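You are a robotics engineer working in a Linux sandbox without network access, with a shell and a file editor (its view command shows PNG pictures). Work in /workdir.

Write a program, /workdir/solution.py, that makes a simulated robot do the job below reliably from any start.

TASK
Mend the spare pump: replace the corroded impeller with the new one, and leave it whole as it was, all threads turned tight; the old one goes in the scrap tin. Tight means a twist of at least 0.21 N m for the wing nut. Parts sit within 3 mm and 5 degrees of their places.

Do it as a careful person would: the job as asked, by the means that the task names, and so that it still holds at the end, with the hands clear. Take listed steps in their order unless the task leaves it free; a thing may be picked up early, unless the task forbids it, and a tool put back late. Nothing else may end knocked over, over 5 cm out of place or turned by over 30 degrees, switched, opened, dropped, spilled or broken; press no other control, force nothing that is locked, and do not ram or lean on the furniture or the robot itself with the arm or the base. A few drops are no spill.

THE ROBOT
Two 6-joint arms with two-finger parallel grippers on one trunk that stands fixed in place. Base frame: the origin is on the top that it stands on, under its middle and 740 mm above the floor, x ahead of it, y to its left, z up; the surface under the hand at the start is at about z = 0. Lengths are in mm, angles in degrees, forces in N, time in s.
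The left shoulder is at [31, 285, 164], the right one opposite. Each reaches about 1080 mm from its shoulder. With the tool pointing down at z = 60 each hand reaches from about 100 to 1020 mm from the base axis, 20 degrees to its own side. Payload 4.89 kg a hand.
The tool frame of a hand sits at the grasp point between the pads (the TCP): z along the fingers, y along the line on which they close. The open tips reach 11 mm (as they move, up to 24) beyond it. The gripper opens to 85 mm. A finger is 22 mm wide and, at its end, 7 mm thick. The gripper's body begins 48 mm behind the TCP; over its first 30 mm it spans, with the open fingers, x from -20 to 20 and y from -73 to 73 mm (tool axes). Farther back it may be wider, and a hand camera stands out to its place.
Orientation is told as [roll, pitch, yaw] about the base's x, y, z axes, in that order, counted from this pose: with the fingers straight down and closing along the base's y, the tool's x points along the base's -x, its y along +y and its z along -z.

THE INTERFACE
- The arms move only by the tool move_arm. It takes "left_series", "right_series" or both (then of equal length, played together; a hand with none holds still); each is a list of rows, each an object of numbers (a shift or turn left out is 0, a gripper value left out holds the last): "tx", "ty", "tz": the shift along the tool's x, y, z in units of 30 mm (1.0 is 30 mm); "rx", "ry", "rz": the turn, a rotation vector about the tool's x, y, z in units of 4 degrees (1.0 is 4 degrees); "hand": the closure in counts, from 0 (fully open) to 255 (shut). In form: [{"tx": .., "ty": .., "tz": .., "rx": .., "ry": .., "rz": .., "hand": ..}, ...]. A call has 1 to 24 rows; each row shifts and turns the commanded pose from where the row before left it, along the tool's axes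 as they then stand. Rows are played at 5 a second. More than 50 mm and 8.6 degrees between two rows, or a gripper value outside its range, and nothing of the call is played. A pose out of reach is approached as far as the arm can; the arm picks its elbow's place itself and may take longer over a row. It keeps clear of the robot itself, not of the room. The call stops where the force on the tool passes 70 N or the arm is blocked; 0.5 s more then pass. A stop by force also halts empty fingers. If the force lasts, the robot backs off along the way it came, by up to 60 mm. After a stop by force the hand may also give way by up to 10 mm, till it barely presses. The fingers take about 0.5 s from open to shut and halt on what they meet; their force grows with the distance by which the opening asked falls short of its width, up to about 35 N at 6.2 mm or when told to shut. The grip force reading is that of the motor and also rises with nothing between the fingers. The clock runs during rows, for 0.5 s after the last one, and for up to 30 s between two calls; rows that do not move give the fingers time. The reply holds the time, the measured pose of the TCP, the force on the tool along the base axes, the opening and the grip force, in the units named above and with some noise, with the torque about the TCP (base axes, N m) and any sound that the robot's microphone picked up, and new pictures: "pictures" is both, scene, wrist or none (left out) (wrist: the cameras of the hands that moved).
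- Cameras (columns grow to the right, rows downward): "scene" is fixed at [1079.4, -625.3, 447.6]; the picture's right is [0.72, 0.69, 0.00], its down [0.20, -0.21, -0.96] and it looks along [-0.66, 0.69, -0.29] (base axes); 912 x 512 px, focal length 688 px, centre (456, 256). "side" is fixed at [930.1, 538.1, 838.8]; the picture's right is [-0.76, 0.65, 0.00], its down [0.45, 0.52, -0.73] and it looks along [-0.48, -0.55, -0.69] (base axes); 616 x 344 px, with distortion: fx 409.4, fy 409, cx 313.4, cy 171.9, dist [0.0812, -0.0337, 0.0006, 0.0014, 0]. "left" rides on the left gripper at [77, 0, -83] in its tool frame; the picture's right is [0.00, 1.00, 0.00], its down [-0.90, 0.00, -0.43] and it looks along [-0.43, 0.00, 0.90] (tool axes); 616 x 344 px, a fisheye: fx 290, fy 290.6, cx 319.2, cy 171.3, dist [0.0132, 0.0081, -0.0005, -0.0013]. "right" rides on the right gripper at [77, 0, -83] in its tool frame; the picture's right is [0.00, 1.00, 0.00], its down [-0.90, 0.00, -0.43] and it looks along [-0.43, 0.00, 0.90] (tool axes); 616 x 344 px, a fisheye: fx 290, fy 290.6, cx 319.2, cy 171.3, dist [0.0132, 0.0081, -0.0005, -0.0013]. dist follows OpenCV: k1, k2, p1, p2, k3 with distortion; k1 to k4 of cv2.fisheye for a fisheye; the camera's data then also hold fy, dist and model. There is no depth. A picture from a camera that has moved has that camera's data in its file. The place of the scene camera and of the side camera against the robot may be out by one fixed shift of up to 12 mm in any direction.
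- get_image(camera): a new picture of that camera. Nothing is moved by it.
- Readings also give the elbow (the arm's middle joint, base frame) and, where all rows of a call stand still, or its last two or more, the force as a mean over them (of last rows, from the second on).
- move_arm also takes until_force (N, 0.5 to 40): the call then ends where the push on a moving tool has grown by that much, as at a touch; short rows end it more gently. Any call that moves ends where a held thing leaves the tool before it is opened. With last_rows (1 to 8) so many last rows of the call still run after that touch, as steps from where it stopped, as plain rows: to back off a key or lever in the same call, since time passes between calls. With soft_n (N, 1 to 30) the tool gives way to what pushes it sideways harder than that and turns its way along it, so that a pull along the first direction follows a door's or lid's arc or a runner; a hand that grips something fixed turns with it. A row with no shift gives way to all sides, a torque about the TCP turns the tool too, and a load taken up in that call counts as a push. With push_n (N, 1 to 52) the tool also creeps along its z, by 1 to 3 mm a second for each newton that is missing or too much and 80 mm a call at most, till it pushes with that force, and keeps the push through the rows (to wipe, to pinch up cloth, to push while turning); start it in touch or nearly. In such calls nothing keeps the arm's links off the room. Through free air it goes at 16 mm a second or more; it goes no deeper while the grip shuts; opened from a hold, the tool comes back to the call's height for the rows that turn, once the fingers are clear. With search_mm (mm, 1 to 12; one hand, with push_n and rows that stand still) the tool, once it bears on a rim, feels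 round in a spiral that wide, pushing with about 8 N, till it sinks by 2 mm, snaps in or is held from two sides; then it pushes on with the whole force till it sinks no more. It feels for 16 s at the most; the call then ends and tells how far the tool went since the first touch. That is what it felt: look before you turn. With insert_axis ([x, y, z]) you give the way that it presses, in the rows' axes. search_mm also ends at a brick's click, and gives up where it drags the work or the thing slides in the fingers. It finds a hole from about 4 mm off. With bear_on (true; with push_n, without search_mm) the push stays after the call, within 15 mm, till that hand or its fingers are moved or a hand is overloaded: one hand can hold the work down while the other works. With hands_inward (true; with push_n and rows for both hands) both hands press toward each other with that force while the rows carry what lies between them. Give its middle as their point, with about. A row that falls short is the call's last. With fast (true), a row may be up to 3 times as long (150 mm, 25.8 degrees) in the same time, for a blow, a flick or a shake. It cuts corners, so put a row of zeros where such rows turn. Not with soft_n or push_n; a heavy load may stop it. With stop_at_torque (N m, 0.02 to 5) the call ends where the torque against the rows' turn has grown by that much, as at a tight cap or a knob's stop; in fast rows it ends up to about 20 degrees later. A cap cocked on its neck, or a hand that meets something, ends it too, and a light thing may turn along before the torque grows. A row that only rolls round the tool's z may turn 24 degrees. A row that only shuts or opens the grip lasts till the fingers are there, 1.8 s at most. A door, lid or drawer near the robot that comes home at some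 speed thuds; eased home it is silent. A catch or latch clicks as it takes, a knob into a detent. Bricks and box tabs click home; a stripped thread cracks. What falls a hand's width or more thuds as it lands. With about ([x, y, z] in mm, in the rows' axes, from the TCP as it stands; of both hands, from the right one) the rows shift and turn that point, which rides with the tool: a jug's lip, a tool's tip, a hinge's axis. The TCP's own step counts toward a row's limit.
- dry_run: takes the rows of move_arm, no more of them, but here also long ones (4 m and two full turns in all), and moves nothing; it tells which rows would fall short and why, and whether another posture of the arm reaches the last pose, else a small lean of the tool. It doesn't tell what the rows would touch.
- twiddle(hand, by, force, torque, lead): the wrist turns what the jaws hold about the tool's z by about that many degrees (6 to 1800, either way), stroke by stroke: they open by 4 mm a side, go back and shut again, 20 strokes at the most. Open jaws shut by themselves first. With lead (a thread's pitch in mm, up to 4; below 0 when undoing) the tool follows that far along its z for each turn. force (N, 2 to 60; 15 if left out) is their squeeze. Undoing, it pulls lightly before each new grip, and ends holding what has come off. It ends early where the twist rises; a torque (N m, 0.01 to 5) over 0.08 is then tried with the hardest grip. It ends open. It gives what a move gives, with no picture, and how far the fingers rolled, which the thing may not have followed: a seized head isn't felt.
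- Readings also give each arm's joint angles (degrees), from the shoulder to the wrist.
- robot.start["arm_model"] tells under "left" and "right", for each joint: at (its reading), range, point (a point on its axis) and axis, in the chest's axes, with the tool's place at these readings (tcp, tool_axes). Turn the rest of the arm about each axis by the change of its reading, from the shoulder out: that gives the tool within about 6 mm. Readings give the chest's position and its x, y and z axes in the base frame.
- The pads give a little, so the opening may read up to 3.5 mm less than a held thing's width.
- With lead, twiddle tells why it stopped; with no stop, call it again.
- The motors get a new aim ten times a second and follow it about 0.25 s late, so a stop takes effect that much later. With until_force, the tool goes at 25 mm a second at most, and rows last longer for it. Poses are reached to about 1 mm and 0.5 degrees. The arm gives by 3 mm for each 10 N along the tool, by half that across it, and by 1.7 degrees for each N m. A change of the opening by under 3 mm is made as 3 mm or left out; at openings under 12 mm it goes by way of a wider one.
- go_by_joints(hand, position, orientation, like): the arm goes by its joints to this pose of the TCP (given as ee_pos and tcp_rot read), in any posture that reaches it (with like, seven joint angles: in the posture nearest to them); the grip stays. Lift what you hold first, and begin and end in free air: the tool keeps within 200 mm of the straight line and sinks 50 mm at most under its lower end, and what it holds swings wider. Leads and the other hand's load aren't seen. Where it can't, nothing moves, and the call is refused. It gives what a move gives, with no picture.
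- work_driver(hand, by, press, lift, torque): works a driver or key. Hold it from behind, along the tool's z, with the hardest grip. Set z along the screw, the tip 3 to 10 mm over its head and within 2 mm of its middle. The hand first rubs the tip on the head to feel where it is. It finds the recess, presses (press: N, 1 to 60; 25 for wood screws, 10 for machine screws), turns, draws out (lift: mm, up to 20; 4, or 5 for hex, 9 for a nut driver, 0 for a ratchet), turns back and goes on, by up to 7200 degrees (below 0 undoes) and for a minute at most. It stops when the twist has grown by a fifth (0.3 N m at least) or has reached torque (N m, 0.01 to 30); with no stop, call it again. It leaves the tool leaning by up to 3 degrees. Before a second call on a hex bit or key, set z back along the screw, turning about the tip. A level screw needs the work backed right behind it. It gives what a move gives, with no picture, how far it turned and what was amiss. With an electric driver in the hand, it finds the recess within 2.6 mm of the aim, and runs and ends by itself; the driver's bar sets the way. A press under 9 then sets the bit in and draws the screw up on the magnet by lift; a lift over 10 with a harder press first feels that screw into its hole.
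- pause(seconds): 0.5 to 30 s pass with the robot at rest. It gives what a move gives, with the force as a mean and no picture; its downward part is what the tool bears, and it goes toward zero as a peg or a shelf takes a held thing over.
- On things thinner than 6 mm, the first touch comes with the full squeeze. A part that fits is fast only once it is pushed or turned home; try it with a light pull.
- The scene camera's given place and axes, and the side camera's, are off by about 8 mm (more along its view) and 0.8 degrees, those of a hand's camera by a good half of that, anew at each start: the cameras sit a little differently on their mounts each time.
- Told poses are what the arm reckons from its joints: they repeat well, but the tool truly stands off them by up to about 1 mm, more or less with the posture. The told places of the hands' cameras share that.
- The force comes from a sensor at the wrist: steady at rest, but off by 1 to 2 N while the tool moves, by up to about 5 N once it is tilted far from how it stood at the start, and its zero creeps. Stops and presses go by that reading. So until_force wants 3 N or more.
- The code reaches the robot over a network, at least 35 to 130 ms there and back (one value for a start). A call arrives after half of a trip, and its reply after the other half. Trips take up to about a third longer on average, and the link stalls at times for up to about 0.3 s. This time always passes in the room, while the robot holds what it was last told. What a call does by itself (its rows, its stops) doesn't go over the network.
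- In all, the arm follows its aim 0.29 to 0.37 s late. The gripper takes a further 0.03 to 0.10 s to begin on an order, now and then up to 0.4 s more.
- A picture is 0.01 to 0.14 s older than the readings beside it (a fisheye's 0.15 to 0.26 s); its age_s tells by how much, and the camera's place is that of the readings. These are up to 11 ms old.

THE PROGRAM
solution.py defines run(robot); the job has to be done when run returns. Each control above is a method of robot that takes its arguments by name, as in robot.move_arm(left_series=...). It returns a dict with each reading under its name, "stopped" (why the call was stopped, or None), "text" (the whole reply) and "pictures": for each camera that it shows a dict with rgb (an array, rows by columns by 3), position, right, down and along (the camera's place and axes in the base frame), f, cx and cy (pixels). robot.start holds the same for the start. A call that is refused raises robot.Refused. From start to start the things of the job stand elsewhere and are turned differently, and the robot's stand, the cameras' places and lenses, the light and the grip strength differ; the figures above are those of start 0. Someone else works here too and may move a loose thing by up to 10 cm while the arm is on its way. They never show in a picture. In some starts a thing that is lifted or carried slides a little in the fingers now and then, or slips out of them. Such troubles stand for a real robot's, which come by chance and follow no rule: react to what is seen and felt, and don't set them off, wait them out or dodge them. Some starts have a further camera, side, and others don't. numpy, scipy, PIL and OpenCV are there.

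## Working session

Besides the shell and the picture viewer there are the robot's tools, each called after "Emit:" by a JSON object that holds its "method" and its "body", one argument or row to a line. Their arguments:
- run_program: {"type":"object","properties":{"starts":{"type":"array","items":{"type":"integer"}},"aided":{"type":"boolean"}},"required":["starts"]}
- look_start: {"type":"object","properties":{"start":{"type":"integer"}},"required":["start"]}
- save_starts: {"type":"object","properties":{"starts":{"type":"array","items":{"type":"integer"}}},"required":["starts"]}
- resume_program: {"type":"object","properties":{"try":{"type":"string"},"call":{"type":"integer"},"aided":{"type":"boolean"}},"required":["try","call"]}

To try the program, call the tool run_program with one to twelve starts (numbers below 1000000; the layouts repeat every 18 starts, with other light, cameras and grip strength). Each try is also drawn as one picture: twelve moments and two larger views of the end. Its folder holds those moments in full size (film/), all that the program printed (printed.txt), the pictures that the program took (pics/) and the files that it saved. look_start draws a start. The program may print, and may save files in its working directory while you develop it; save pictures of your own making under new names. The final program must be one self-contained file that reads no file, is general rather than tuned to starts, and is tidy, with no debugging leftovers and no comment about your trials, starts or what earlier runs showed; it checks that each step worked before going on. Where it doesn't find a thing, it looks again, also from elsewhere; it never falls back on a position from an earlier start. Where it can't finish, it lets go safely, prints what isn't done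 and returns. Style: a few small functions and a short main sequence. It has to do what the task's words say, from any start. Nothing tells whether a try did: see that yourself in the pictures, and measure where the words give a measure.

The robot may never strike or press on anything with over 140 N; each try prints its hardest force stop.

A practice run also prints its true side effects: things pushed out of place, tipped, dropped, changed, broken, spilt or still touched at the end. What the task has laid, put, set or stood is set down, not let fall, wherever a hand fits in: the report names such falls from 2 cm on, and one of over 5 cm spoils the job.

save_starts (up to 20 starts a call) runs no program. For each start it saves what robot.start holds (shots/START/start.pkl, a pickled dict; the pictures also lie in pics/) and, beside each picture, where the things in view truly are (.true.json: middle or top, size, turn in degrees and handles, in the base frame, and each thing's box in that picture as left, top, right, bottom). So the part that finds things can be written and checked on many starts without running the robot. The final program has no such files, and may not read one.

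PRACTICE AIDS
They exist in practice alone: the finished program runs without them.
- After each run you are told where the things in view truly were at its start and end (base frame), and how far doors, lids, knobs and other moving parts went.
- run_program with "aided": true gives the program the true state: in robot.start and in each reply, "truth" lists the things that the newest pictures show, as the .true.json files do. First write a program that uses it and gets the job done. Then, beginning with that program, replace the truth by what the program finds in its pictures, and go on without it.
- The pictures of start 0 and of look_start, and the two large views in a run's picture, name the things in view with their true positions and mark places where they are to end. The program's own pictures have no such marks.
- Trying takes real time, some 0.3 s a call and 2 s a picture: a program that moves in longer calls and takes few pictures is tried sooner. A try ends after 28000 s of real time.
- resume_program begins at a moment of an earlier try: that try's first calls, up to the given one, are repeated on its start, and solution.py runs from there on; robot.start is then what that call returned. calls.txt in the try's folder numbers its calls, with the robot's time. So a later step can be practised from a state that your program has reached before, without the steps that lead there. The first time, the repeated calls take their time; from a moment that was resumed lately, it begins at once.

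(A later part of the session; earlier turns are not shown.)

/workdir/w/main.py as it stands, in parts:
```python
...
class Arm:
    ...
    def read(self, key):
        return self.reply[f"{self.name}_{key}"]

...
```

```bash
cd /workdir/w && cut -c1-190 ../runs/026_start10/log.txt | head -30; python3 hs.py '026_start1[2467]' | cut -c1-150; python3 hs.py '026_start[578]' | cut -c1-150
```

```text
#1 2s l 9 p 305.4 231.2 580.0 r 0.1 0.0 -11.9 F 0.9 0.7 0.7 T -0.01 w 85.1 
#2 5s r 7 p 339.3 -284.9 579.8 r 0.0 -0.2 -0.1 F 0.2 -0.3 0.0 T 0.01 w 85.1 
#3 6s l 1 p 305.8 231.0 579.8 r 0.1 0.2 -11.9 F 1.2 1.0 0.3 T -0.01 w 85.1 
#5 LOOK 0 305.8 231.0 579.8 
#6 8s r 1 p 339.7 -284.9 579.7 r 0.0 0.0 0.0 F 0.2 -0.1 -0.1 T 0.01 w 85.1 
#8 LOOK 1 339.7 -284.9 579.7 
   match PUMP_WHOLE [0] q 1.07 [520.8 -47.2 0.0 y114.5 t0.0] 2.1s
>> calibrate right
#9 14s r 13 p 520.5 -47.6 330.1 r -0.2 0.1 26.0 F 0.2 0.1 0.1 T 0.04 w 85.1 
#11 LOOK 2 520.7 -47.4 330.0 motor 522 -44 71 y115 t0 | cover 522 -44 138 y115 t0 | nut 497 11 139 y115 t0 | nut 547 -98 139 y115 t0
   match PUMP_WHOLE [2] q 0.68 [520.0 -55.4 0.0 y114.6 t0.0] 5.1s
   match PUMP_WHOLE [2] q 0.32 [316.1 61.4 0.0 y155.6 t0.0] 5.5s
   match PUMP_WHOLE [2] q 0.21 [738.4 103.0 0.0 y31.9 t0.0] 2.2s
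>> hunt right pump
<< hunt TypeError: 'NoneType' object is not subscriptable
   hunted [520.8 -47.2 0.0 y114.5 t0.0]
<< calibrate TypeError: 'NoneType' object is not subscriptable
   mount 0.00 0.00 0.00 0.00 0.00 0.00 [520.8 -47.2 0.0 y114.5 t0.0]
Traceback (most recent call last):
  File "solution.py", line 1194, in run
    try: (globals().get('_trial') or _run)(_Robot(robot))
         ~~~~~~~~~~~~~~~~~~~~~~~~~~~~~~~~~^^^^^^^^^^^^^^^
  File "solution.py", line 1094, in run
    steps[0](bench, left, right)
    ~~~~~~~~^^^^^^^^^^^^^^^^^^^^
  File "solution.py", line 1041, in survey
    find_standing(bench, right, views[right] + calibrate(bench, right), bench.tin)
                                               ~~~~~~~~~^^^^^^^^^^^^^^
  File "solution.py", line 1178, in w
    try: return fn(*a, **k)
026_start12 24 16 cover last 526 -95 170 | true ('465 154 32', -111.0, 139) | got 466 153 33 y22 t139 | pump 526 -95
026_start12 41 4 cover last 556 162 76 | true ('519 173 25', 113.0, 0) | got 519 172 25 y-74 t0 | pump 526 -95
026_start12 50 4 shaft retainer last 526 -95 169 | true ('517 -76 126', -9.0, 100) | got 517 -77 128 y12 t100 | pump 526 -95
026_start12 55 4 shaft retainer last 586 264 14 | true ('590 264 17', -29.0, 0) | got 590 263 16 y-93 t0 | pump 526 -95
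026_start12 68 4 new impeller last 515 32 170 | true ('414 210 19', 58.0, 180) | got 414 210 17 y-150 t177 | pump 525 -97
026_start12 73 4 new impeller last 577 277 41 | true ('559 283 19', 109.0, 0) | got 559 282 19 y-76 t0 | pump 525 -97
026_start12 81 4 shaft retainer last 405 205 9 | true ('380 250 17', -36.0, 0) | got 380 250 16 y-109 t0 | pump 525 -97
026_start12 97 4 wing nut last 416 149 9 | true ('374 138 9', 93.0, 130) | got 374 137 8 y93 t130 | pump 525 -97
026_start12 102 4 wing nut last 471 115 16 | true ('451 125 17', 65.0, 123) | got 451 124 17 y64 t123 | pump 525 -97
026_start12 107 4 wing nut last 470 115 14 | true ('455 119 17', 67.0, 90) | got 455 119 18 y46 t88 | pump 525 -97
026_start12 112 4 wing nut last 468 117 10 | true ('483 113 20', -39.0, 0) | got 483 112 20 y141 t0 | pump 525 -97
026_start12 117 4 wing nut last 494 18 170 | true ('487 39 15', -126.0, 140) | got 487 38 15 y-69 t139 | pump 525 -97
026_start12 122 4 wing nut last 477 38 23 | true ('487 39 15', -126.0, 140) | got 487 38 14 y-71 t141 | pump 525 -97
026_start12 127 4 wing nut last 476 38 23 | true ('487 39 15', -126.0, 140) | got 487 38 14 y-72 t141 | pump 525 -97
026_start12 132 4 wing nut last 476 38 23 | true ('487 39 15', -126.0, 140) | got 487 38 14 y-71 t140 | pump 525 -97
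026_start12 137 4 wing nut last 479 39 23 | true ('495 39 15', -152.0, 141) | got 495 38 14 y-97 t141 | pump 525 -97
026_start12 142 4 wing nut last 489 43 23 | true ('495 39 15', -152.0, 141) | got 495 38 15 y-96 t142 | pump 525 -97
026_start12 147 4 wing nut last 489 43 23 | true ('495 39 15', -152.0, 141) | got 495 38 14 y-98 t142 | pump 525 -97
026_start12 152 4 wing nut last 489 43 23 | true ('508 36 10', 174.0, 147) | got 508 35 10 y177 t148 | pump 525 -97
026_start14 20 4 wing nut last 596 -43 170 | true ('590 -20 136', 19.0, 89) | got 590 -20 137 y180 t89 | pump 549 -7
026_start14 25 4 wing nut last 595 -31 136 | true ('588 -22 136', 23.0, 89) | got 588 -22 137 y-180 t90 | pump 549 -7
026_start14 30 16 wing nut last 593 -32 136 | true ('510 37 -652', -40.0, 95) | got 588 -22 137 y-179 t90 | pump 549 -7
026_start16 20 8 wing nut last 445 -58 170 | true ('434 53 8', 61.0, 90) | got 435 53 9 y84 t87 | pump 458 -46
026_start16 29 4 wing nut last 443 47 8 | true ('447 48 8', 23.0, 90) | got 448 47 8 y-0 t91 | pump 458 -46
026_start16 34 4 wing nut last 453 37 9 | true ('447 48 8', 23.0, 90) | got 447 48 9 y5 t89 | pump 458 -46
026_start16 39 4 wing nut last 452 37 8 | true ('447 48 8', 23.0, 90) | got 447 48 9 y-0 t88 | pump 458 -46
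026_start16 44 4 wing nut last 452 38 8 | true ('445 45 8', 29.0, 90) | got 445 45 9 y7 t86 | pump 458 -46
026_start16 49 4 wing nut last 450 36 8 | true ('441 45 8', 37.0, 90) | got 441 44 9 y4 t93 | pump 458 -46
026_start16 54 4 wing nut last 449 37 10 | true ('441 45 8', 37.0, 90) | got 442 44 7 y18 t93 | pump 458 -46
026_start17 20 8 wing nut last 425 -12 170 | true ('363 22 19', -67.0, 0) | got 365 24 11 y108 t0 | pump 425 38
026_start17 29 4 wing nut last 305 205 2 | true ('305 205 20', 173.0, 0) | got 305 206 20 y-7 t0 | pump 425 38
026_start17 54 4 shaft retainer last 269 108 9 | true ('268 108 17', 103.0, 0) | got 269 109 16 y58 t0 | pump 425 38
026_start17 59 4 shaft retainer last 269 108 9 | true ('268 108 17', 103.0, 0) | got 269 109 16 y-0 t0 | pump 425 38
026_start17 68 16 cover last 352 126 170 | true ('368 136 69', 138.0, 60) | got 369 137 69 y134 t60 | pump 425 38
026_start17 85 4 cover last 308 224 10 | true ('308 223 25', 164.0, 0) | got 308 224 25 y164 t0 | pump 425 38
026_start5 28 4 shaft retainer last 415 23 170 | true ('408 43 126', -28.0, 105) | got 408 44 127 y178 t103 | pump 415 24
026_start5 33 4 shaft retainer last 408 51 129 | true ('407 43 126', -27.0, 105) | got 407 43 127 y-180 t105 | pump 415 24
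026_start5 38 4 shaft retainer last 403 387 13 | true ('411 390 17', 25.0, 0) | got 411 390 16 y107 t0 | pump 415 24
026_start5 46 4 corroded impeller last 410 19 112 | true ('408 16 145', 93.0, 27) | got 408 16 146 y169 t26 | pump 410 19
026_start5 51 4 corroded impeller last 398 -8 170 | true ('405 -14 137', 100.0, 19) | got 405 -13 137 y133 t19 | pump 410 19
026_start5 68 4 cover last 458 117 170 | true ('604 35 16', 106.0, 180) | got 604 35 16 y68 t179 | pump 409 19
026_start5 73 4 cover last 395 362 58 | true ('401 354 25', 124.0, 0) | got 401 354 25 y124 t0 | pump 409 19
026_start7 28 8 shaft retainer last 480 -18 169 | true ('457 41 16', 80.0, 180) | got 457 41 17 y-158 t177 | pump 481 -18
026_start7 37 4 shaft retainer last 519 339 18 | true ('511 339 17', 89.0, 90) | got 511 339 17 y-111 t91 | pump 481 -18
026_start7 42 4 shaft retainer last 516 340 12 | true ('518 341 17', 25.0, 0) | got 518 341 16 y-106 t0 | pump 481 -18
026_start7 51 4 corroded impeller last 481 -18 170 | true ('480 -51 137', 77.0, 20) | got 480 -51 137 y34 t19 | pump 481 -18
026_start7 59 4 new impeller last 406 312 9 | true ('454 374 19', -162.0, 0) | got 454 373 19 y127 t0 | pump 481 -18
026_start7 72 4 cover last 489 115 170 | true ('491 45 121', 23.0, 61) | got 491 45 121 y43 t62 | pump 481 -18
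026_start8 24 4 cover last 503 -25 169 | true ('498 29 144', 78.0, 32) | got 498 30 144 y82 t32 | pump 503 -25
026_start8 33 4 shaft retainer last 504 -26 169 | true ('498 -6 126', -25.0, 99) | got 498 -5 127 y-6 t84 | pump 503 -25
026_start8 38 4 shaft retainer last 635 369 14 | true ('635 368 17', 38.0, 180) | got 634 369 16 y150 t180 | pump 503 -25
026_start8 43 4 shaft retainer last 634 369 23 | true ('546 366 17', 35.0, 180) | got 545 367 17 y-72 t178 | pump 503 -25
026_start8 48 4 shaft retainer last 638 368 18 | true ('632 365 17', 101.0, 87) | got 632 365 18 y-87 t87 | pump 503 -25
026_start8 53 4 shaft retainer last 634 368 13 | true ('634 368 17', 157.0, 0) | got 634 369 16 y-16 t0 | pump 503 -25
026_start8 62 4 corroded impeller last 503 -25 171 | true ('517 -66 132', 62.0, 0) | got 517 -65 132 y39 t0 | pump 503 -25
026_start8 71 4 new impeller last 542 87 170 | true ('518 15 140', -82.0, 22) | got 518 16 140 y1 t21 | pump 503 -25
026_start8 92 4 wing nut last 452 76 170 | true ('389 16 8', -47.0, 90) | got 389 16 9 y111 t90 | pump 503 -25
026_start8 97 4 wing nut last 381 9 9 | true ('377 23 8', -9.0, 90) | got 377 23 8 y150 t90 | pump 503 -25
026_start8 102 4 wing nut last 376 12 9 | true ('377 23 8', -9.0, 90) | got 377 24 7 y149 t85 | pump 503 -25
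026_start8 107 4 wing nut last 375 11 6 | true ('377 23 8', -9.0, 90) | got 377 23 9 y152 t88 | pump 503 -25
026_start8 112 4 wing nut last 376 13 8 | true ('365 20 8', 4.0, 90) | got 365 20 9 y165 t88 | pump 503 -25
026_start8 117 12 wing nut last 460 240 9 | true ('295 314 11', -27.0, 180) | got 295 315 20 y-50 t0 | pump 503 -25
026_start8 132 4 wing nut last 405 204 9 | true ('403 201 20', -103.0, 180) | got 403 202 29 y155 t0 | pump 504 -25
026_start8 136 4 wing nut last 403 202 18 | true ('403 201 20', -103.0, 180) | got 403 201 29 y-125 t0 | pump 504 -25
026_start8 141 4 wing nut last 403 201 18 | true ('403 201 20', -103.0, 180) | got 403 201 29 y-179 t0 | pump 504 -25
026_start8 147 4 wing nut last 484 -83 143 | true ('430 -104 8', -153.0, 90) | got 430 -104 9 y-131 t89 | pump 506 -26
026_start8 152 4 wing nut last 426 -94 8 | true ('431 -105 8', -159.0, 90) | got 431 -104 9 y-138 t90 | pump 506 -26
026_start8 157 4 wing nut last 427 -94 8 | true ('419 -105 8', -170.0, 90) | got 418 -104 9 y-149 t89 | pump 506 -26
```

```bash
cd /workdir/w && grep -vE "LOOK|^#.* l (15|14|16|24|8) p .* (2[23][0-9]|1[23][0-9])\.[0-9] r" ../runs/026_start14/log.txt | awk '/STAGED/{n=1} n' | cut -c1-170 | head -60
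```

```text
!! STAGED edge wing nut
#133 304s l 7 p 592.4 -39.1 196.0 r 0.1 0.0 137.1 F -0.4 -0.3 -0.1 T 0.0 w 0.0 STOP STAGED: the held thing left the tool
<< lower Mishap: the wing nut slipped out
>> hunt left wing nut
   tumbled 479 -143 8 -> [472.4 -139.3 26.2 y166.3 t85.2] q 0.55 e 1.6 18s
   tumbled 592 -24 146 -> [594.0 -30.4 136.3 y179.6 t89.3] q 1.02 e 12.1 51s
   hunted [594.1 -30.4 136.5 y179.8 t89.3]
>> pick left wing nut
#146 354s l 16 p 591.8 -23.9 189.1 r -0.3 0.5 -70.5 F -0.5 -0.1 0.2 T 0.02 w 49.9 
   match NUT [24] q 0.89 [594.6 -30.7 136.5 y-179.2 t89.3] 0.1s
#149 356s l 1 p 592.1 -23.8 180.9 r 0.1 0.8 -69.5 F -0.3 0.0 1.2 T 0.0 w 49.9 
#150 358s l 5 p 592.2 -24.0 156.9 r 0.1 0.8 -69.5 F -0.5 0.1 0.3 T 0.01 w 49.9 
#151 359s l 1 p 592.2 -23.9 158.8 r 0.0 0.8 -69.5 F 0.4 -0.4 4.4 T -0.01 w 23.2 
#152 360s l 1 p 592.2 -23.9 158.8 r 0.1 0.8 -69.5 F 0.4 -0.3 -0.1 T -0.01 w 49.6 
#153 361s l 1 p 592.6 -24.2 188.7 r 0.1 0.8 -69.5 F -0.6 -0.6 0.0 T 0.0 w 49.6 
<< pick Mishap: the jaws did not close on the wing nut
   held [7.5 0.0 -22.2 y-109.7 t90.1]
>> hunt left wing nut
#155 368s l 2 p 605.3 -69.3 229.9 r 0.1 -0.1 105.8 F 0.0 0.3 -0.2 T 0.0 w 85.2 
   tumbled 478 -144 8 -> [469.6 -140.4 25.9 y-180.0 t94.1] q 0.58 e 2.0 21s
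   tumbled 592 -24 138 -> [592.3 -31.9 136.0 y-179.7 t89.8] q 0.91 e 9.5 49s
   hunted [592.3 -31.9 136.5 y-179.9 t89.8]
>> pick left wing nut
#167 416s l 17 p 588.8 -21.1 188.2 r 0.0 0.0 -67.0 F -0.3 -0.5 0.6 T 0.01 w 49.2 
   match NUT [29] q 0.98 [592.9 -32.3 136.5 y-178.6 t89.8] 0.2s
#170 419s l 1 p 588.2 -22.4 180.1 r -0.2 0.4 -66.0 F 0.0 -0.5 0.5 T 0.01 w 49.2 
#171 420s l 5 p 588.4 -22.4 155.7 r -0.2 0.4 -66.0 F -0.2 -0.1 -0.3 T 0.0 w 49.2 
#172 422s l 1 p 588.5 -22.1 155.8 r -0.2 0.3 -65.8 F -0.5 -0.1 0.1 T -0.01 w 15.6 
#173 423s l 1 p 588.4 -22.2 155.8 r -0.2 0.3 -65.8 F -0.3 -0.5 0.0 T -0.01 w 49.6 
#174 424s l 1 p 588.4 -22.1 188.1 r -0.2 0.3 -65.8 F -0.5 -1.0 -0.4 T 0.0 w 49.6  heard: thud, thud
<< pick Mishap: the jaws did not close on the wing nut
   held [11.2 0.0 -19.3 y-113.0 t90.1]
>> hunt left wing nut
#176 431s l 2 p 603.8 -71.0 230.3 r 0.1 -0.1 105.8 F 0.0 0.2 -0.3 T 0.0 w 85.2 
   tumbled 483 -146 8 -> [470.7 -140.3 24.3 y174.7 t92.4] q 0.60 e 2.4 22s
   tumbled 602 -44 122 -> [601.5 -47.8 131.8 y26.6 t127.6] q 0.40 e -0.9 20s
   tumbled 579 -50 130 -> [571.8 -55.5 108.5 y68.2 t8.8] q 0.32 e -2.5 28s
   tumbled 533 -182 8 -> [534.3 -176.5 28.5 y66.6 t165.2] q 0.47 e 0.4 14s
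   tumbled 456 -169 24 -> [463.0 -151.5 29.2 y-161.5 t110.9] q 0.58 e 1.9 8s
   tumbled 516 -166 16 -> [526.6 -173.6 15.6 y145.2 t8.1] q 0.49 e 0.6 12s
   tumbled 453 -182 32 -> [452.8 -161.2 22.8 y-171.5 t110.4] q 0.52 e 0.9 19s
   tumbled 443 114 24 -> [449.0 145.3 11.2 y154.8 t125.1] q 0.47 e 0.0 13s
   tumbled 566 -106 8 -> [556.2 -111.3 -8.7 y74.6 t23.2] q 0.31 e -0.0 9s
   tumbled 463 -46 8 -> [458.8 -45.7 -14.4 y103.0 t13.6] q 0.35 e -0.0 9s
#189 487s l 17 p 577.0 -35.0 230.4 r 0.0 -0.1 135.5 F -0.4 -0.2 -0.4 T 0.01 w 85.2 
   tumbled 399 140 8 -> [380.6 153.4 8.8 y93.7 t106.4] q 0.58 e 2.2 35s
   tumbled 599 -47 122 -> [608.2 -36.6 126.4 y5.4 t75.7] q 0.38 e -1.6 52s
   tumbled 499 33 122 -> [483.6 33.3 127.8 y133.4 t100.3] q 0.37 e -1.9 40s
   tumbled 449 140 16 -> [443.5 141.1 3.7 y60.7 t80.2] q 0.48 e 0.0 18s
   tumbled 475 -144 8 -> [473.7 -132.3 16.1 y-11.5 t60.9] q 0.60 e 3.5 39s
   tumbled 499 -157 8 -> [491.0 -138.5 17.5 y134.9 t64.2] q 0.56 e 2.4 39s
   tumbled 425 140 16 -> [409.9 180.2 24.6 y-54.0 t127.5] q 0.49 e 0.7 21s
   tumbled 492 140 16 -> [481.3 141.0 3.6 y119.8 t98.6] q 0.45 e 0.0 28s
   tumbled 545 140 24 -> [557.8 150.7 -2.3 y-33.8 t47.0] q 0.46 e 0.0 14s
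   tumbled 459 -157 8 -> [462.4 -149.3 14.0 y86.1 t83.2] q 0.59 e 3.0 46s
#201 539s l 24 p 595.4 -43.0 329.9 r 0.3 -0.2 33.6 F -0.7 -0.6 -0.7 T 0.01 w 85.2 
#202 542s l 11 p 603.0 -71.1 330.2 r -0.2 -0.3 105.4 F -0.2 -0.1 -0.6 T 0.0 w 85.2 
#205 547s l 15 p 553.7 -43.2 330.4 r -0.4 -0.1 15.8 F -0.1 -0.7 -0.9 T -0.01 w 85.2 
#208 552s l 15 p 582.5 5.6 329.8 r 0.3 0.1 -74.4 F -0.4 -0.7 -0.5 T 0.0 w 85.2 
#211 557s l 15 p 631.5 -21.3 329.6 r -0.2 -0.2 -164.2 F -0.7 -0.5 -0.8 T 0.01 w 85.2 
```

```bash
cd /workdir/w && cat > pk.py <<'E'
import sys,re
for run in sys.argv[1:]:
    L=open(f'/workdir/runs/{run}/log.txt').read().split('\n'); print('==',run); last=''
    for i,l in enumerate(L):
        if l.startswith('   hunted'): last=l
        if l.startswith('>> pick') and last:
            print(l,last); last=''
            for m in L[i+1:i+40]:
                if m.startswith('>>'): break
                if m.startswith(('#','<<')) and 'LOOK' not in m: print('    ',re.sub(r'STOP stopped in row (\d+) \(\w+ hand\): the',r'STOP\1',m)[:135])
E
python3 pk.py 026_start16
```

```text
== 026_start16
>> pick left wing nut    hunted [444.5 47.4 8.5 y84.1 t87.2]
     #159 395s l 21 p 417.1 63.3 59.9 r 0.0 -27.3 -30.0 F -0.9 -1.0 0.8 T 0.09 w 49.9 
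     #162 397s l 1 p 419.2 61.6 52.5 r 0.0 -27.3 -30.0 F -2.0 -0.6 0.6 T 0.08 w 49.9 
     #163 399s l 5 p 428.9 56.5 31.6 r -0.1 -27.3 -30.0 F -2.2 -1.0 2.9 T 0.12 w 49.9 
     #164 401s l 1 p 428.3 56.5 32.6 r 0.1 -27.3 -30.0 F -0.8 -0.8 1.9 T 0.06 w 0.0 STOP1 held thing left the tool; the comman
     #165 402s l 1 p 428.2 56.6 32.6 r 0.1 -27.3 -30.0 F -1.6 -0.9 0.3 T 0.09 w 49.2 
     #166 403s l 1 p 415.5 64.1 61.2 r 0.1 -27.3 -30.0 F -1.2 -0.9 0.7 T 0.08 w 49.2 
     << pick Mishap: the jaws did not close on the wing nut
>> pick left wing nut    hunted [452.0 37.2 8.6 y-0.5 t90.7]
     #179 460s l 20 p 445.8 51.7 56.9 r 0.3 -0.5 -67.0 F 0.0 -1.0 1.2 T 0.02 w 49.2 
     #182 462s l 1 p 445.0 50.9 50.3 r 0.5 -1.0 -63.2 F -1.9 -1.5 6.3 T -0.06 w 49.2 
     #183 464s l 5 p 445.7 50.7 50.3 r 0.5 -1.2 -63.3 F -1.1 -0.4 2.8 T -0.02 w 49.2 STOP2 force on the tool changed by as much
     #184 464s l 1 p 445.1 51.2 50.6 r 0.4 -0.6 -63.3 F -0.2 -0.9 1.6 T 0.0 w 49.2 
     #185 465s l 1 p 444.9 51.6 81.6 r 0.4 -0.7 -63.3 F -0.9 -0.3 0.5 T 0.0 w 49.2 
     << pick Mishap: the fingers met something over the wing nut
>> pick left wing nut    hunted [451.9 37.8 8.5 y4.8 t88.5]
     #199 524s l 20 p 445.4 50.4 56.9 r 0.5 1.4 -64.9 F -0.2 -1.0 1.4 T 0.02 w 49.2 
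     #202 526s l 1 p 446.7 49.0 51.6 r 0.5 0.9 -65.9 F 0.0 0.1 8.0 T 0.04 w 49.2 
     #203 527s l 5 p 446.9 49.4 51.6 r 0.7 1.0 -65.9 F -1.0 0.9 3.2 T -0.01 w 49.2 STOP3 force on the tool changed by as much
     #204 528s l 1 p 446.5 49.9 52.0 r 0.7 1.3 -65.9 F 0.0 -1.4 1.4 T 0.01 w 49.2 
     #205 529s l 1 p 446.5 48.7 83.0 r 0.7 1.3 -65.9 F -0.6 -0.5 1.2 T -0.01 w 49.2 
     << pick Mishap: the fingers met something over the wing nut
>> pick left wing nut    hunted [451.7 37.5 8.5 y-0.4 t87.6]
     #220 588s l 20 p 441.1 61.4 60.7 r 0.4 -12.5 -66.0 F -0.2 -0.2 0.9 T 0.02 w 49.2 
     #223 590s l 1 p 441.8 60.3 52.4 r 0.4 -12.5 -65.5 F -0.9 -0.2 1.0 T 0.05 w 49.2 
     #224 591s l 5 p 443.3 55.4 29.1 r 0.4 -12.5 -65.5 F -1.5 -0.7 0.4 T 0.06 w 49.2 
     #225 593s l 1 p 443.5 55.7 30.3 r 0.3 -12.5 -65.2 F -0.5 -0.1 4.4 T -0.01 w 23.3 
     #226 594s l 1 p 443.5 55.8 29.2 r 0.3 -12.5 -65.2 F -0.7 -0.3 0.6 T 0.02 w 49.9 
     #227 595s l 1 p 440.5 62.2 60.3 r 0.4 -12.5 -65.2 F -0.7 -0.9 1.1 T 0.01 w 49.9 
     << pick Mishap: the jaws did not close on the wing nut
>> pick left wing nut    hunted [450.2 35.3 8.4 y6.7 t86.0]
     #242 654s l 21 p 436.2 62.1 60.5 r -0.6 -26.0 -60.6 F -0.9 -0.6 0.5 T 0.06 w 49.9 
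     #245 656s l 1 p 436.3 58.9 53.0 r -0.6 -26.0 -57.9 F -0.8 -1.0 0.9 T 0.07 w 49.9 
     #246 657s l 5 p 441.9 50.0 31.5 r -0.6 -26.0 -58.0 F -1.1 -0.2 0.5 T 0.07 w 49.9 
     #247 658s l 1 p 442.1 50.2 32.7 r -0.3 -26.0 -58.1 F -1.3 0.0 3.4 T 0.02 w 23.3 
     #248 660s l 1 p 441.8 50.3 31.5 r -0.3 -26.0 -58.1 F -0.9 -0.8 0.3 T 0.06 w 49.7 
     #249 661s l 1 p 434.2 62.3 60.3 r -0.3 -26.1 -58.1 F -0.5 -0.3 0.5 T 0.01 w 49.7 
     << pick Mishap: the jaws did not close on the wing nut
>> pick left wing nut    hunted [446.5 34.9 10.0 y4.4 t93.4]
     #264 719s l 21 p 435.1 53.5 60.0 r 0.2 -3.5 -59.1 F 0.1 0.2 1.0 T 0.02 w 49.2 
     #267 722s l 2 p 435.1 53.2 52.5 r 0.2 -3.5 -48.6 F -1.6 0.1 1.9 T -0.06 w 49.2 
     #268 723s l 5 p 435.5 53.1 47.9 r 0.2 -3.6 -48.7 F -0.9 -0.8 2.4 T -0.01 w 49.2 STOP4 force on the tool changed by as much
     #269 724s l 1 p 435.6 52.9 48.0 r 0.2 -3.5 -48.6 F -1.0 -0.2 1.3 T 0.01 w 49.2 
     #270 725s l 1 p 434.0 54.0 79.2 r 0.3 -3.4 -48.6 F -0.3 -0.9 1.1 T 0.02 w 49.2 
     << pick Mishap: the fingers met something over the wing nut
>> pick left wing nut    hunted [449.0 35.8 7.9 y18.1 t93.0]
     #285 783s l 22 p 440.6 49.4 82.4 r -0.2 -2.6 -52.7 F 0.1 1.0 2.0 T 0.0 w 52.1 STOP22 force on the tool passed its limit 
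     #287 786s l 2 p 442.9 51.7 68.6 r -1.8 -3.7 -52.2 F -0.5 0.1 1.2 T 0.0 w 49.2 STOP2 force on the tool passed its limit a
     << pick GiveUp: the left arm can't get to [439.  50.  55.]
     << move GiveUp: the left arm can't get to [439.  50.  55.]
     #289 788s r 2 p 328.3 -264.2 579.8 r -0.1 0.0 4.4 F 0.1 0.0 0.2 T -0.02 w 85.2 
     #290 792s l 16 p 270.4 193.0 579.9 r 0.0 -0.3 -21.6 F -0.3 -0.1 0.9 T 0.01 w 49.2 
```

```bash
cd /workdir/w && python3 pk.py 026_start12 | tail -75 | head -60;  python3 pk.py 026_start5 | head -60
```

```text
     #607 1394s l 5 p 451.8 119.9 33.7 r 0.1 1.7 -17.2 F -0.9 -0.4 -0.3 T 0.01 w 49.3 
     #608 1396s l 1 p 451.8 119.9 33.6 r 0.1 1.7 -17.2 F -0.9 -0.4 -0.4 T 0.01 w 32.0 
     #609 1397s l 4 p 451.6 119.8 46.0 r 0.1 1.6 -17.2 F 0.0 0.0 -1.9 T -0.01 w 32.0 
     #610 1398s l 3 p 452.2 119.7 69.8 r 0.1 1.7 -17.2 F -0.4 -0.6 -0.7 T 0.01 w 32.0 
>> pick left wing nut    hunted [483.1 112.5 9.0 y141.5 t0.0]
     #629 1448s l 19 p 482.5 112.5 67.5 r 0.1 0.1 -38.7 F -0.2 -0.8 -1.0 T 0.01 w 45.9 
     #632 1451s l 1 p 482.7 112.8 59.2 r 0.2 0.1 -38.7 F -0.6 -0.1 -0.3 T 0.01 w 45.9 
     #633 1453s l 5 p 483.1 112.4 35.3 r 0.2 0.1 -38.7 F -0.5 0.3 0.4 T 0.01 w 45.9 
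     #634 1454s l 1 p 483.2 112.4 35.5 r 0.2 0.1 -38.7 F -0.4 0.0 0.9 T 0.01 w 16.7 
     #635 1455s l 3 p 483.2 112.4 47.4 r 0.2 0.1 -38.7 F -0.1 0.1 -1.4 T 0.0 w 16.7 
     #636 1457s l 2 p 482.8 112.7 71.4 r 0.2 0.1 -38.7 F 0.2 -0.7 -1.8 T -0.02 w 16.7 
>> pick left wing nut    hunted [480.1 39.4 22.9 y-69.2 t138.8]
     #651 1516s l 10 p 513.6 57.6 57.0 r 23.6 -35.4 177.2 F -1.6 -1.4 -1.1 T -0.04 w 32.6 
     #654 1519s l 1 p 505.6 54.6 50.9 r 23.6 -35.4 178.3 F -0.8 -0.7 -1.8 T -0.02 w 32.6 
     #655 1521s l 5 p 497.7 49.1 40.0 r 23.5 -35.4 178.3 F -1.0 -1.2 0.3 T -0.09 w 32.6 STOP5 force on the tool changed by as much
     #656 1522s l 1 p 497.7 49.2 40.0 r 23.6 -35.4 178.3 F -1.7 -1.2 0.1 T -0.05 w 32.6 
     #657 1523s l 1 p 514.8 61.4 64.4 r 23.6 -35.3 178.3 F -2.3 -2.1 -1.8 T -0.07 w 32.6 
     << pick Mishap: the fingers met something over the wing nut
>> pick left wing nut    hunted [480.4 39.3 23.0 y-70.8 t141.2]
     #672 1584s l 10 p 515.3 59.4 55.3 r 24.6 -37.7 177.8 F -1.9 -1.4 -1.9 T -0.02 w 33.3 
     #675 1586s l 1 p 505.7 54.1 48.8 r 24.3 -38.0 176.7 F -1.2 -1.4 -1.1 T -0.04 w 33.3 
     #676 1588s l 5 p 498.3 48.8 39.9 r 24.3 -38.0 176.7 F -1.3 -1.3 -0.2 T -0.05 w 33.3 STOP5 force on the tool changed by as much
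     #677 1589s l 1 p 498.5 48.9 39.9 r 24.3 -38.0 176.7 F -1.2 -1.5 -0.7 T -0.06 w 33.3 
     #678 1590s l 1 p 517.4 61.4 62.4 r 24.3 -38.0 176.7 F -2.2 -2.2 -2.0 T -0.08 w 33.3 
     << pick Mishap: the fingers met something over the wing nut
>> pick left wing nut    hunted [480.4 39.2 22.9 y-71.5 t140.7]
     #693 1651s l 10 p 515.5 59.1 55.7 r 24.8 -37.6 177.7 F -2.1 -1.8 -1.2 T -0.04 w 33.3 
     #696 1654s l 1 p 505.8 54.6 49.6 r 24.7 -37.5 177.7 F -0.7 -1.7 -1.6 T -0.11 w 33.3 
     #697 1655s l 5 p 498.3 48.9 39.8 r 24.6 -37.6 177.8 F -1.2 -2.0 -0.1 T -0.12 w 33.3 STOP5 force on the tool changed by as much
     #698 1656s l 1 p 498.5 49.1 39.9 r 24.7 -37.6 177.8 F -0.6 -1.8 -1.3 T -0.13 w 33.3 
     #699 1657s l 1 p 516.2 62.3 63.2 r 24.7 -37.5 177.8 F -1.2 -1.8 -1.5 T -0.1 w 33.3 
     << pick Mishap: the fingers met something over the wing nut
>> pick left wing nut    hunted [480.5 39.2 22.8 y-71.5 t140.5]
     #714 1719s l 11 p 493.7 34.7 59.1 r -1.3 -5.6 166.7 F 0.2 -0.5 -1.2 T 0.02 w 49.3 
     #717 1721s l 1 p 492.7 34.2 50.8 r -1.8 -5.5 164.6 F -0.1 -0.4 -0.5 T 0.0 w 49.3 
     #718 1723s l 5 p 491.1 35.8 30.5 r -1.8 -5.5 164.6 F -0.7 -0.5 0.6 T 0.0 w 49.3 STOP5 force on the tool changed by as much
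     #719 1724s l 1 p 491.4 34.3 34.6 r -1.1 -5.3 164.6 F -1.1 -1.9 8.1 T 0.04 w 16.0 
     #720 1726s l 1 p 491.4 34.3 34.7 r -1.1 -5.3 164.6 F -0.2 0.4 -1.8 T 0.01 w 49.6 
     #721 1727s l 1 p 493.4 34.4 62.8 r -1.6 -5.2 164.7 F -0.3 -1.0 -1.2 T -0.02 w 49.6 
     << pick Mishap: the jaws did not close on the wing nut
>> pick left wing nut    hunted [489.4 42.7 23.1 y-96.7 t141.5]
     #739 1792s l 24 p 514.9 51.0 129.8 r -11.6 14.7 -18.8 F -1.0 -0.5 -0.3 T -0.01 w 33.3 
     #740 1793s l 2 p 514.7 50.3 63.7 r -20.8 24.2 -22.0 F -1.1 -1.6 -0.9 T -0.09 w 33.3 
     #743 1796s l 1 p 510.2 49.3 56.4 r -20.7 24.2 -22.0 F -1.8 -1.6 -1.0 T -0.07 w 33.3 
     #744 1798s l 5 p 500.8 45.7 40.6 r -20.6 24.2 -21.9 F -1.2 -0.5 0.0 T -0.02 w 33.3 STOP5 force on the tool changed by as much
     #745 1798s l 1 p 500.9 45.7 40.6 r -20.7 24.2 -22.0 F -1.8 -1.4 -0.5 T -0.05 w 33.3 
     #746 1800s l 1 p 516.7 51.9 68.1 r -20.7 24.1 -22.0 F -1.7 -1.2 -1.8 T -0.06 w 33.3 
     << pick Mishap: the fingers met something over the wing nut
>> pick left wing nut    hunted [489.3 42.5 23.2 y-95.6 t141.7]
     #760 1859s l 24 p 520.6 46.9 128.3 r -11.3 14.4 -18.7 F -1.7 -1.3 -0.4 T -0.02 w 33.3 
     #761 1860s l 2 p 521.3 46.9 60.0 r -19.8 24.1 -21.6 F -0.8 -1.7 -1.1 T -0.11 w 33.3 
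     #764 1862s l 1 p 516.6 46.0 53.3 r -19.9 24.2 -22.5 F -1.5 -1.3 -0.9 T -0.07 w 33.3 
     #765 1864s l 5 p 509.3 43.7 40.4 r -19.9 24.2 -22.5 F -1.1 -0.2 -0.7 T -0.01 w 32.6 STOP5 force on the tool changed by as much
     #766 1865s l 1 p 509.3 43.7 40.5 r -19.9 24.2 -22.5 F -1.3 -0.9 -1.0 T -0.05 w 32.6 
     #767 1866s l 1 p 524.8 48.6 67.8 r -19.9 24.2 -22.5 F -1.4 -1.0 -1.3 T -0.06 w 33.3 
     << pick Mishap: the fingers met something over the wing nut
>> pick left wing nut    hunted [489.4 42.6 23.1 y-97.8 t141.9]
     #781 1924s l 24 p 508.9 42.4 229.7 r -0.3 0.0 19.8 F 0.4 0.0 -0.5 T 0.0 w 84.7 
     #782 1930s l 21 p 497.7 34.1 63.2 r -1.8 -6.8 139.1 F 0.6 0.2 -0.3 T 0.07 w 50.0 
     #785 1933s l 1 p 497.0 34.8 55.0 r -1.8 -6.7 139.1 F 0.9 0.9 0.3 T 0.1 w 50.0 
== 026_start5
>> pick left shaft retainer    hunted [408.2 50.5 129.1 y177.7 t103.5]
     #186 393s l 24 p 421.7 28.8 230.2 r 0.1 0.0 11.1 F -0.9 -0.3 -0.5 T 0.0 w 85.0 
     #187 397s l 13 p 407.7 27.9 177.0 r -0.3 -13.5 89.1 F -0.3 0.1 0.9 T -0.02 w 33.1 
     #190 400s l 1 p 407.4 29.9 168.7 r -0.2 -13.4 89.2 F -0.3 -0.5 1.0 T -0.02 w 33.1 
     #191 401s l 5 p 407.9 33.3 155.3 r -0.2 -13.4 89.2 F 0.0 -0.4 0.5 T 0.0 w 33.1 STOP5 force on the tool changed by as much
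     #192 402s l 1 p 407.9 33.3 155.4 r -0.2 -13.4 89.2 F -0.7 -0.3 0.8 T -0.03 w 33.1 
     #193 403s l 1 p 407.2 25.7 186.9 r -0.3 -13.3 89.2 F -0.8 -0.3 -0.3 T -0.06 w 33.1 
     << pick Mishap: the fingers met something over the shaft retainer
>> pick left shaft retainer    hunted [407.3 50.3 129.2 y-179.8 t105.5]
     #207 434s l 24 p 418.7 36.4 230.0 r 0.2 -0.1 12.0 F -0.4 -0.4 -0.3 T -0.01 w 85.0 
     #208 438s l 13 p 406.5 25.9 176.1 r -0.4 -15.4 89.9 F -0.5 -0.4 0.4 T -0.02 w 32.8 
     #211 440s l 1 p 406.2 28.4 168.5 r -0.4 -15.3 89.9 F -0.4 -0.3 0.8 T -0.03 w 32.8 
     #212 442s l 5 p 407.4 34.8 145.8 r -0.6 -15.3 90.0 F 3.1 -0.4 2.1 T 0.01 w 33.5 
     #213 443s l 1 p 411.2 36.3 146.5 r -0.8 -15.8 90.4 F 15.0 2.8 2.3 T 0.21 w 17.9 
     #214 444s l 3 p 410.0 35.3 153.6 r -0.7 -16.2 90.2 F 11.5 7.9 -6.2 T 0.1 w 17.9 
     #215 445s l 3 p 406.6 25.1 179.2 r -0.2 -15.8 89.7 F 0.1 1.1 -0.1 T -0.04 w 16.8 
>> pick left shaft retainer    hunted [411.3 390.3 9.0 y107.3 t0.0]
     #234 488s l 21 p 410.9 390.1 69.2 r -0.1 0.0 17.2 F -0.4 -0.5 0.4 T 0.01 w 35.5 
     #237 490s l 1 p 411.4 389.9 60.9 r -0.1 -0.1 17.2 F -0.5 -0.2 0.1 T 0.03 w 35.5 
     #238 492s l 5 p 411.4 390.0 36.7 r -0.1 0.0 17.2 F -0.6 -0.1 0.2 T 0.01 w 35.5 
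     #239 493s l 1 p 411.4 390.0 36.7 r -0.1 0.0 17.2 F -0.6 -0.4 0.2 T 0.01 w 16.8 
     #240 494s l 3 p 411.8 390.0 48.6 r -0.1 0.0 17.2 F -0.9 -0.4 -0.9 T -0.02 w 16.8 
     #241 496s l 2 p 411.7 390.4 73.0 r -0.1 0.0 17.2 F -0.6 -0.2 -0.7 T -0.02 w 16.8 
>> pick right corroded impeller    hunted [409.8 19.8 136.9 y168.6 t26.5]
     #268 558s r 23 p 399.2 -6.5 193.9 r 15.4 -21.7 30.6 F -0.5 1.3 1.6 T -0.03 w 41.7 
     #271 561s r 1 p 400.5 -3.1 187.2 r 15.5 -21.8 30.5 F -0.8 1.0 1.6 T -0.04 w 41.7 
     #272 562s r 5 p 405.2 7.2 165.0 r 15.4 -21.8 30.5 F -0.8 0.3 1.7 T -0.03 w 41.7 
     #273 564s r 1 p 405.1 7.3 165.0 r 15.5 -21.8 30.5 F -1.2 0.7 2.0 T -0.02 w 23.0 
     #274 565s r 3 p 402.8 2.4 176.0 r 15.4 -21.7 30.5 F -0.5 1.0 -0.6 T -0.04 w 23.0 
     #275 566s r 2 p 398.5 -8.0 197.4 r 15.4 -21.8 30.5 F -0.9 1.0 -0.5 T -0.07 w 23.0 
>> pick right corroded impeller    hunted [404.9 -16.5 127.2 y132.6 t18.6]
     #290 609s r 23 p 407.6 4.0 187.0 r -12.1 14.1 40.9 F -0.6 -0.2 -0.4 T 0.08 w 42.1 
     #293 611s r 1 p 407.1 1.7 179.8 r -12.4 13.7 40.8 F -0.3 -0.5 -0.6 T 0.06 w 42.1 
     #294 612s r 5 p 406.1 -6.0 157.0 r -12.4 13.7 40.8 F -0.7 0.0 -0.8 T 0.09 w 42.1 
     #295 614s r 1 p 406.1 -6.1 157.2 r -12.4 13.7 40.8 F 0.1 -1.0 0.2 T 0.06 w 23.0 
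     #296 615s r 4 p 406.2 -2.8 167.5 r -12.6 13.9 40.8 F -0.4 -3.2 -2.8 T 0.03 w 21.8 
     #297 616s r 3 p 407.5 5.4 190.8 r -12.4 13.6 40.8 F -0.3 -0.4 -2.4 T 0.04 w 21.8 
>> pick left cover    hunted [604.1 35.4 32.4 y67.9 t178.8]
     #381 746s l 24 p 550.3 134.9 230.1 r -0.1 0.1 26.2 F -0.2 -0.1 -0.8 T -0.02 w 85.0 
     #382 751s l 19 p 574.9 136.0 53.8 r -2.7 60.3 104.0 F 0.3 -1.9 -1.5 T 0.06 w 37.1 
     #385 754s l 1 p 577.0 130.1 49.1 r -2.4 60.4 104.3 F 0.7 -1.2 -2.2 T 0.0 w 37.1 
     #386 755s l 5 p 583.0 110.0 36.8 r -2.5 60.4 104.2 F 0.9 -1.5 -2.3 T -0.02 w 37.1 
     #387 756s l 1 p 583.1 110.1 36.8 r -2.5 60.4 104.3 F 1.1 -1.1 -2.5 T 0.04 w 20.7 
     #388 758s l 3 p 579.9 119.9 42.3 r -2.4 60.2 104.2 F 1.0 -1.7 -4.8 T -0.06 w 20.7 
     #389 759s l 3 p 573.7 140.1 54.2 r -2.4 60.2 104.3 F 0.4 -2.4 -4.5 T 0.06 w 20.7 
>> pick left cover    hunted [401.5 354.1 9.0 y123.6 t0.0]
     #411 818s l 24 p 401.8 354.4 76.6 r 0.2 0.0 33.8 F -0.2 -0.5 -0.6 T -0.01 w 60.1 
     #414 820s l 1 p 401.9 354.3 69.3 r 0.2 -0.1 33.8 F -0.5 -0.4 -0.2 T -0.02 w 60.1 
     #415 821s l 5 p 402.0 354.5 44.9 r 0.2 0.0 33.8 F -0.1 -0.3 -0.4 T 0.0 w 60.1 
     #416 823s l 1 p 401.8 354.4 45.0 r 0.2 -0.1 33.5 F 0.8 -0.8 -0.7 T -0.04 w 37.8 
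     #417 824s l 3 p 401.9 354.4 56.8 r 0.2 0.0 33.5 F 0.5 -0.1 -3.4 T -0.02 w 37.8 
     #418 826s l 2 p 401.6 354.3 81.1 r 0.2 0.0 33.5 F 0.0 -0.4 -3.3 T -0.03 w 37.8 
```

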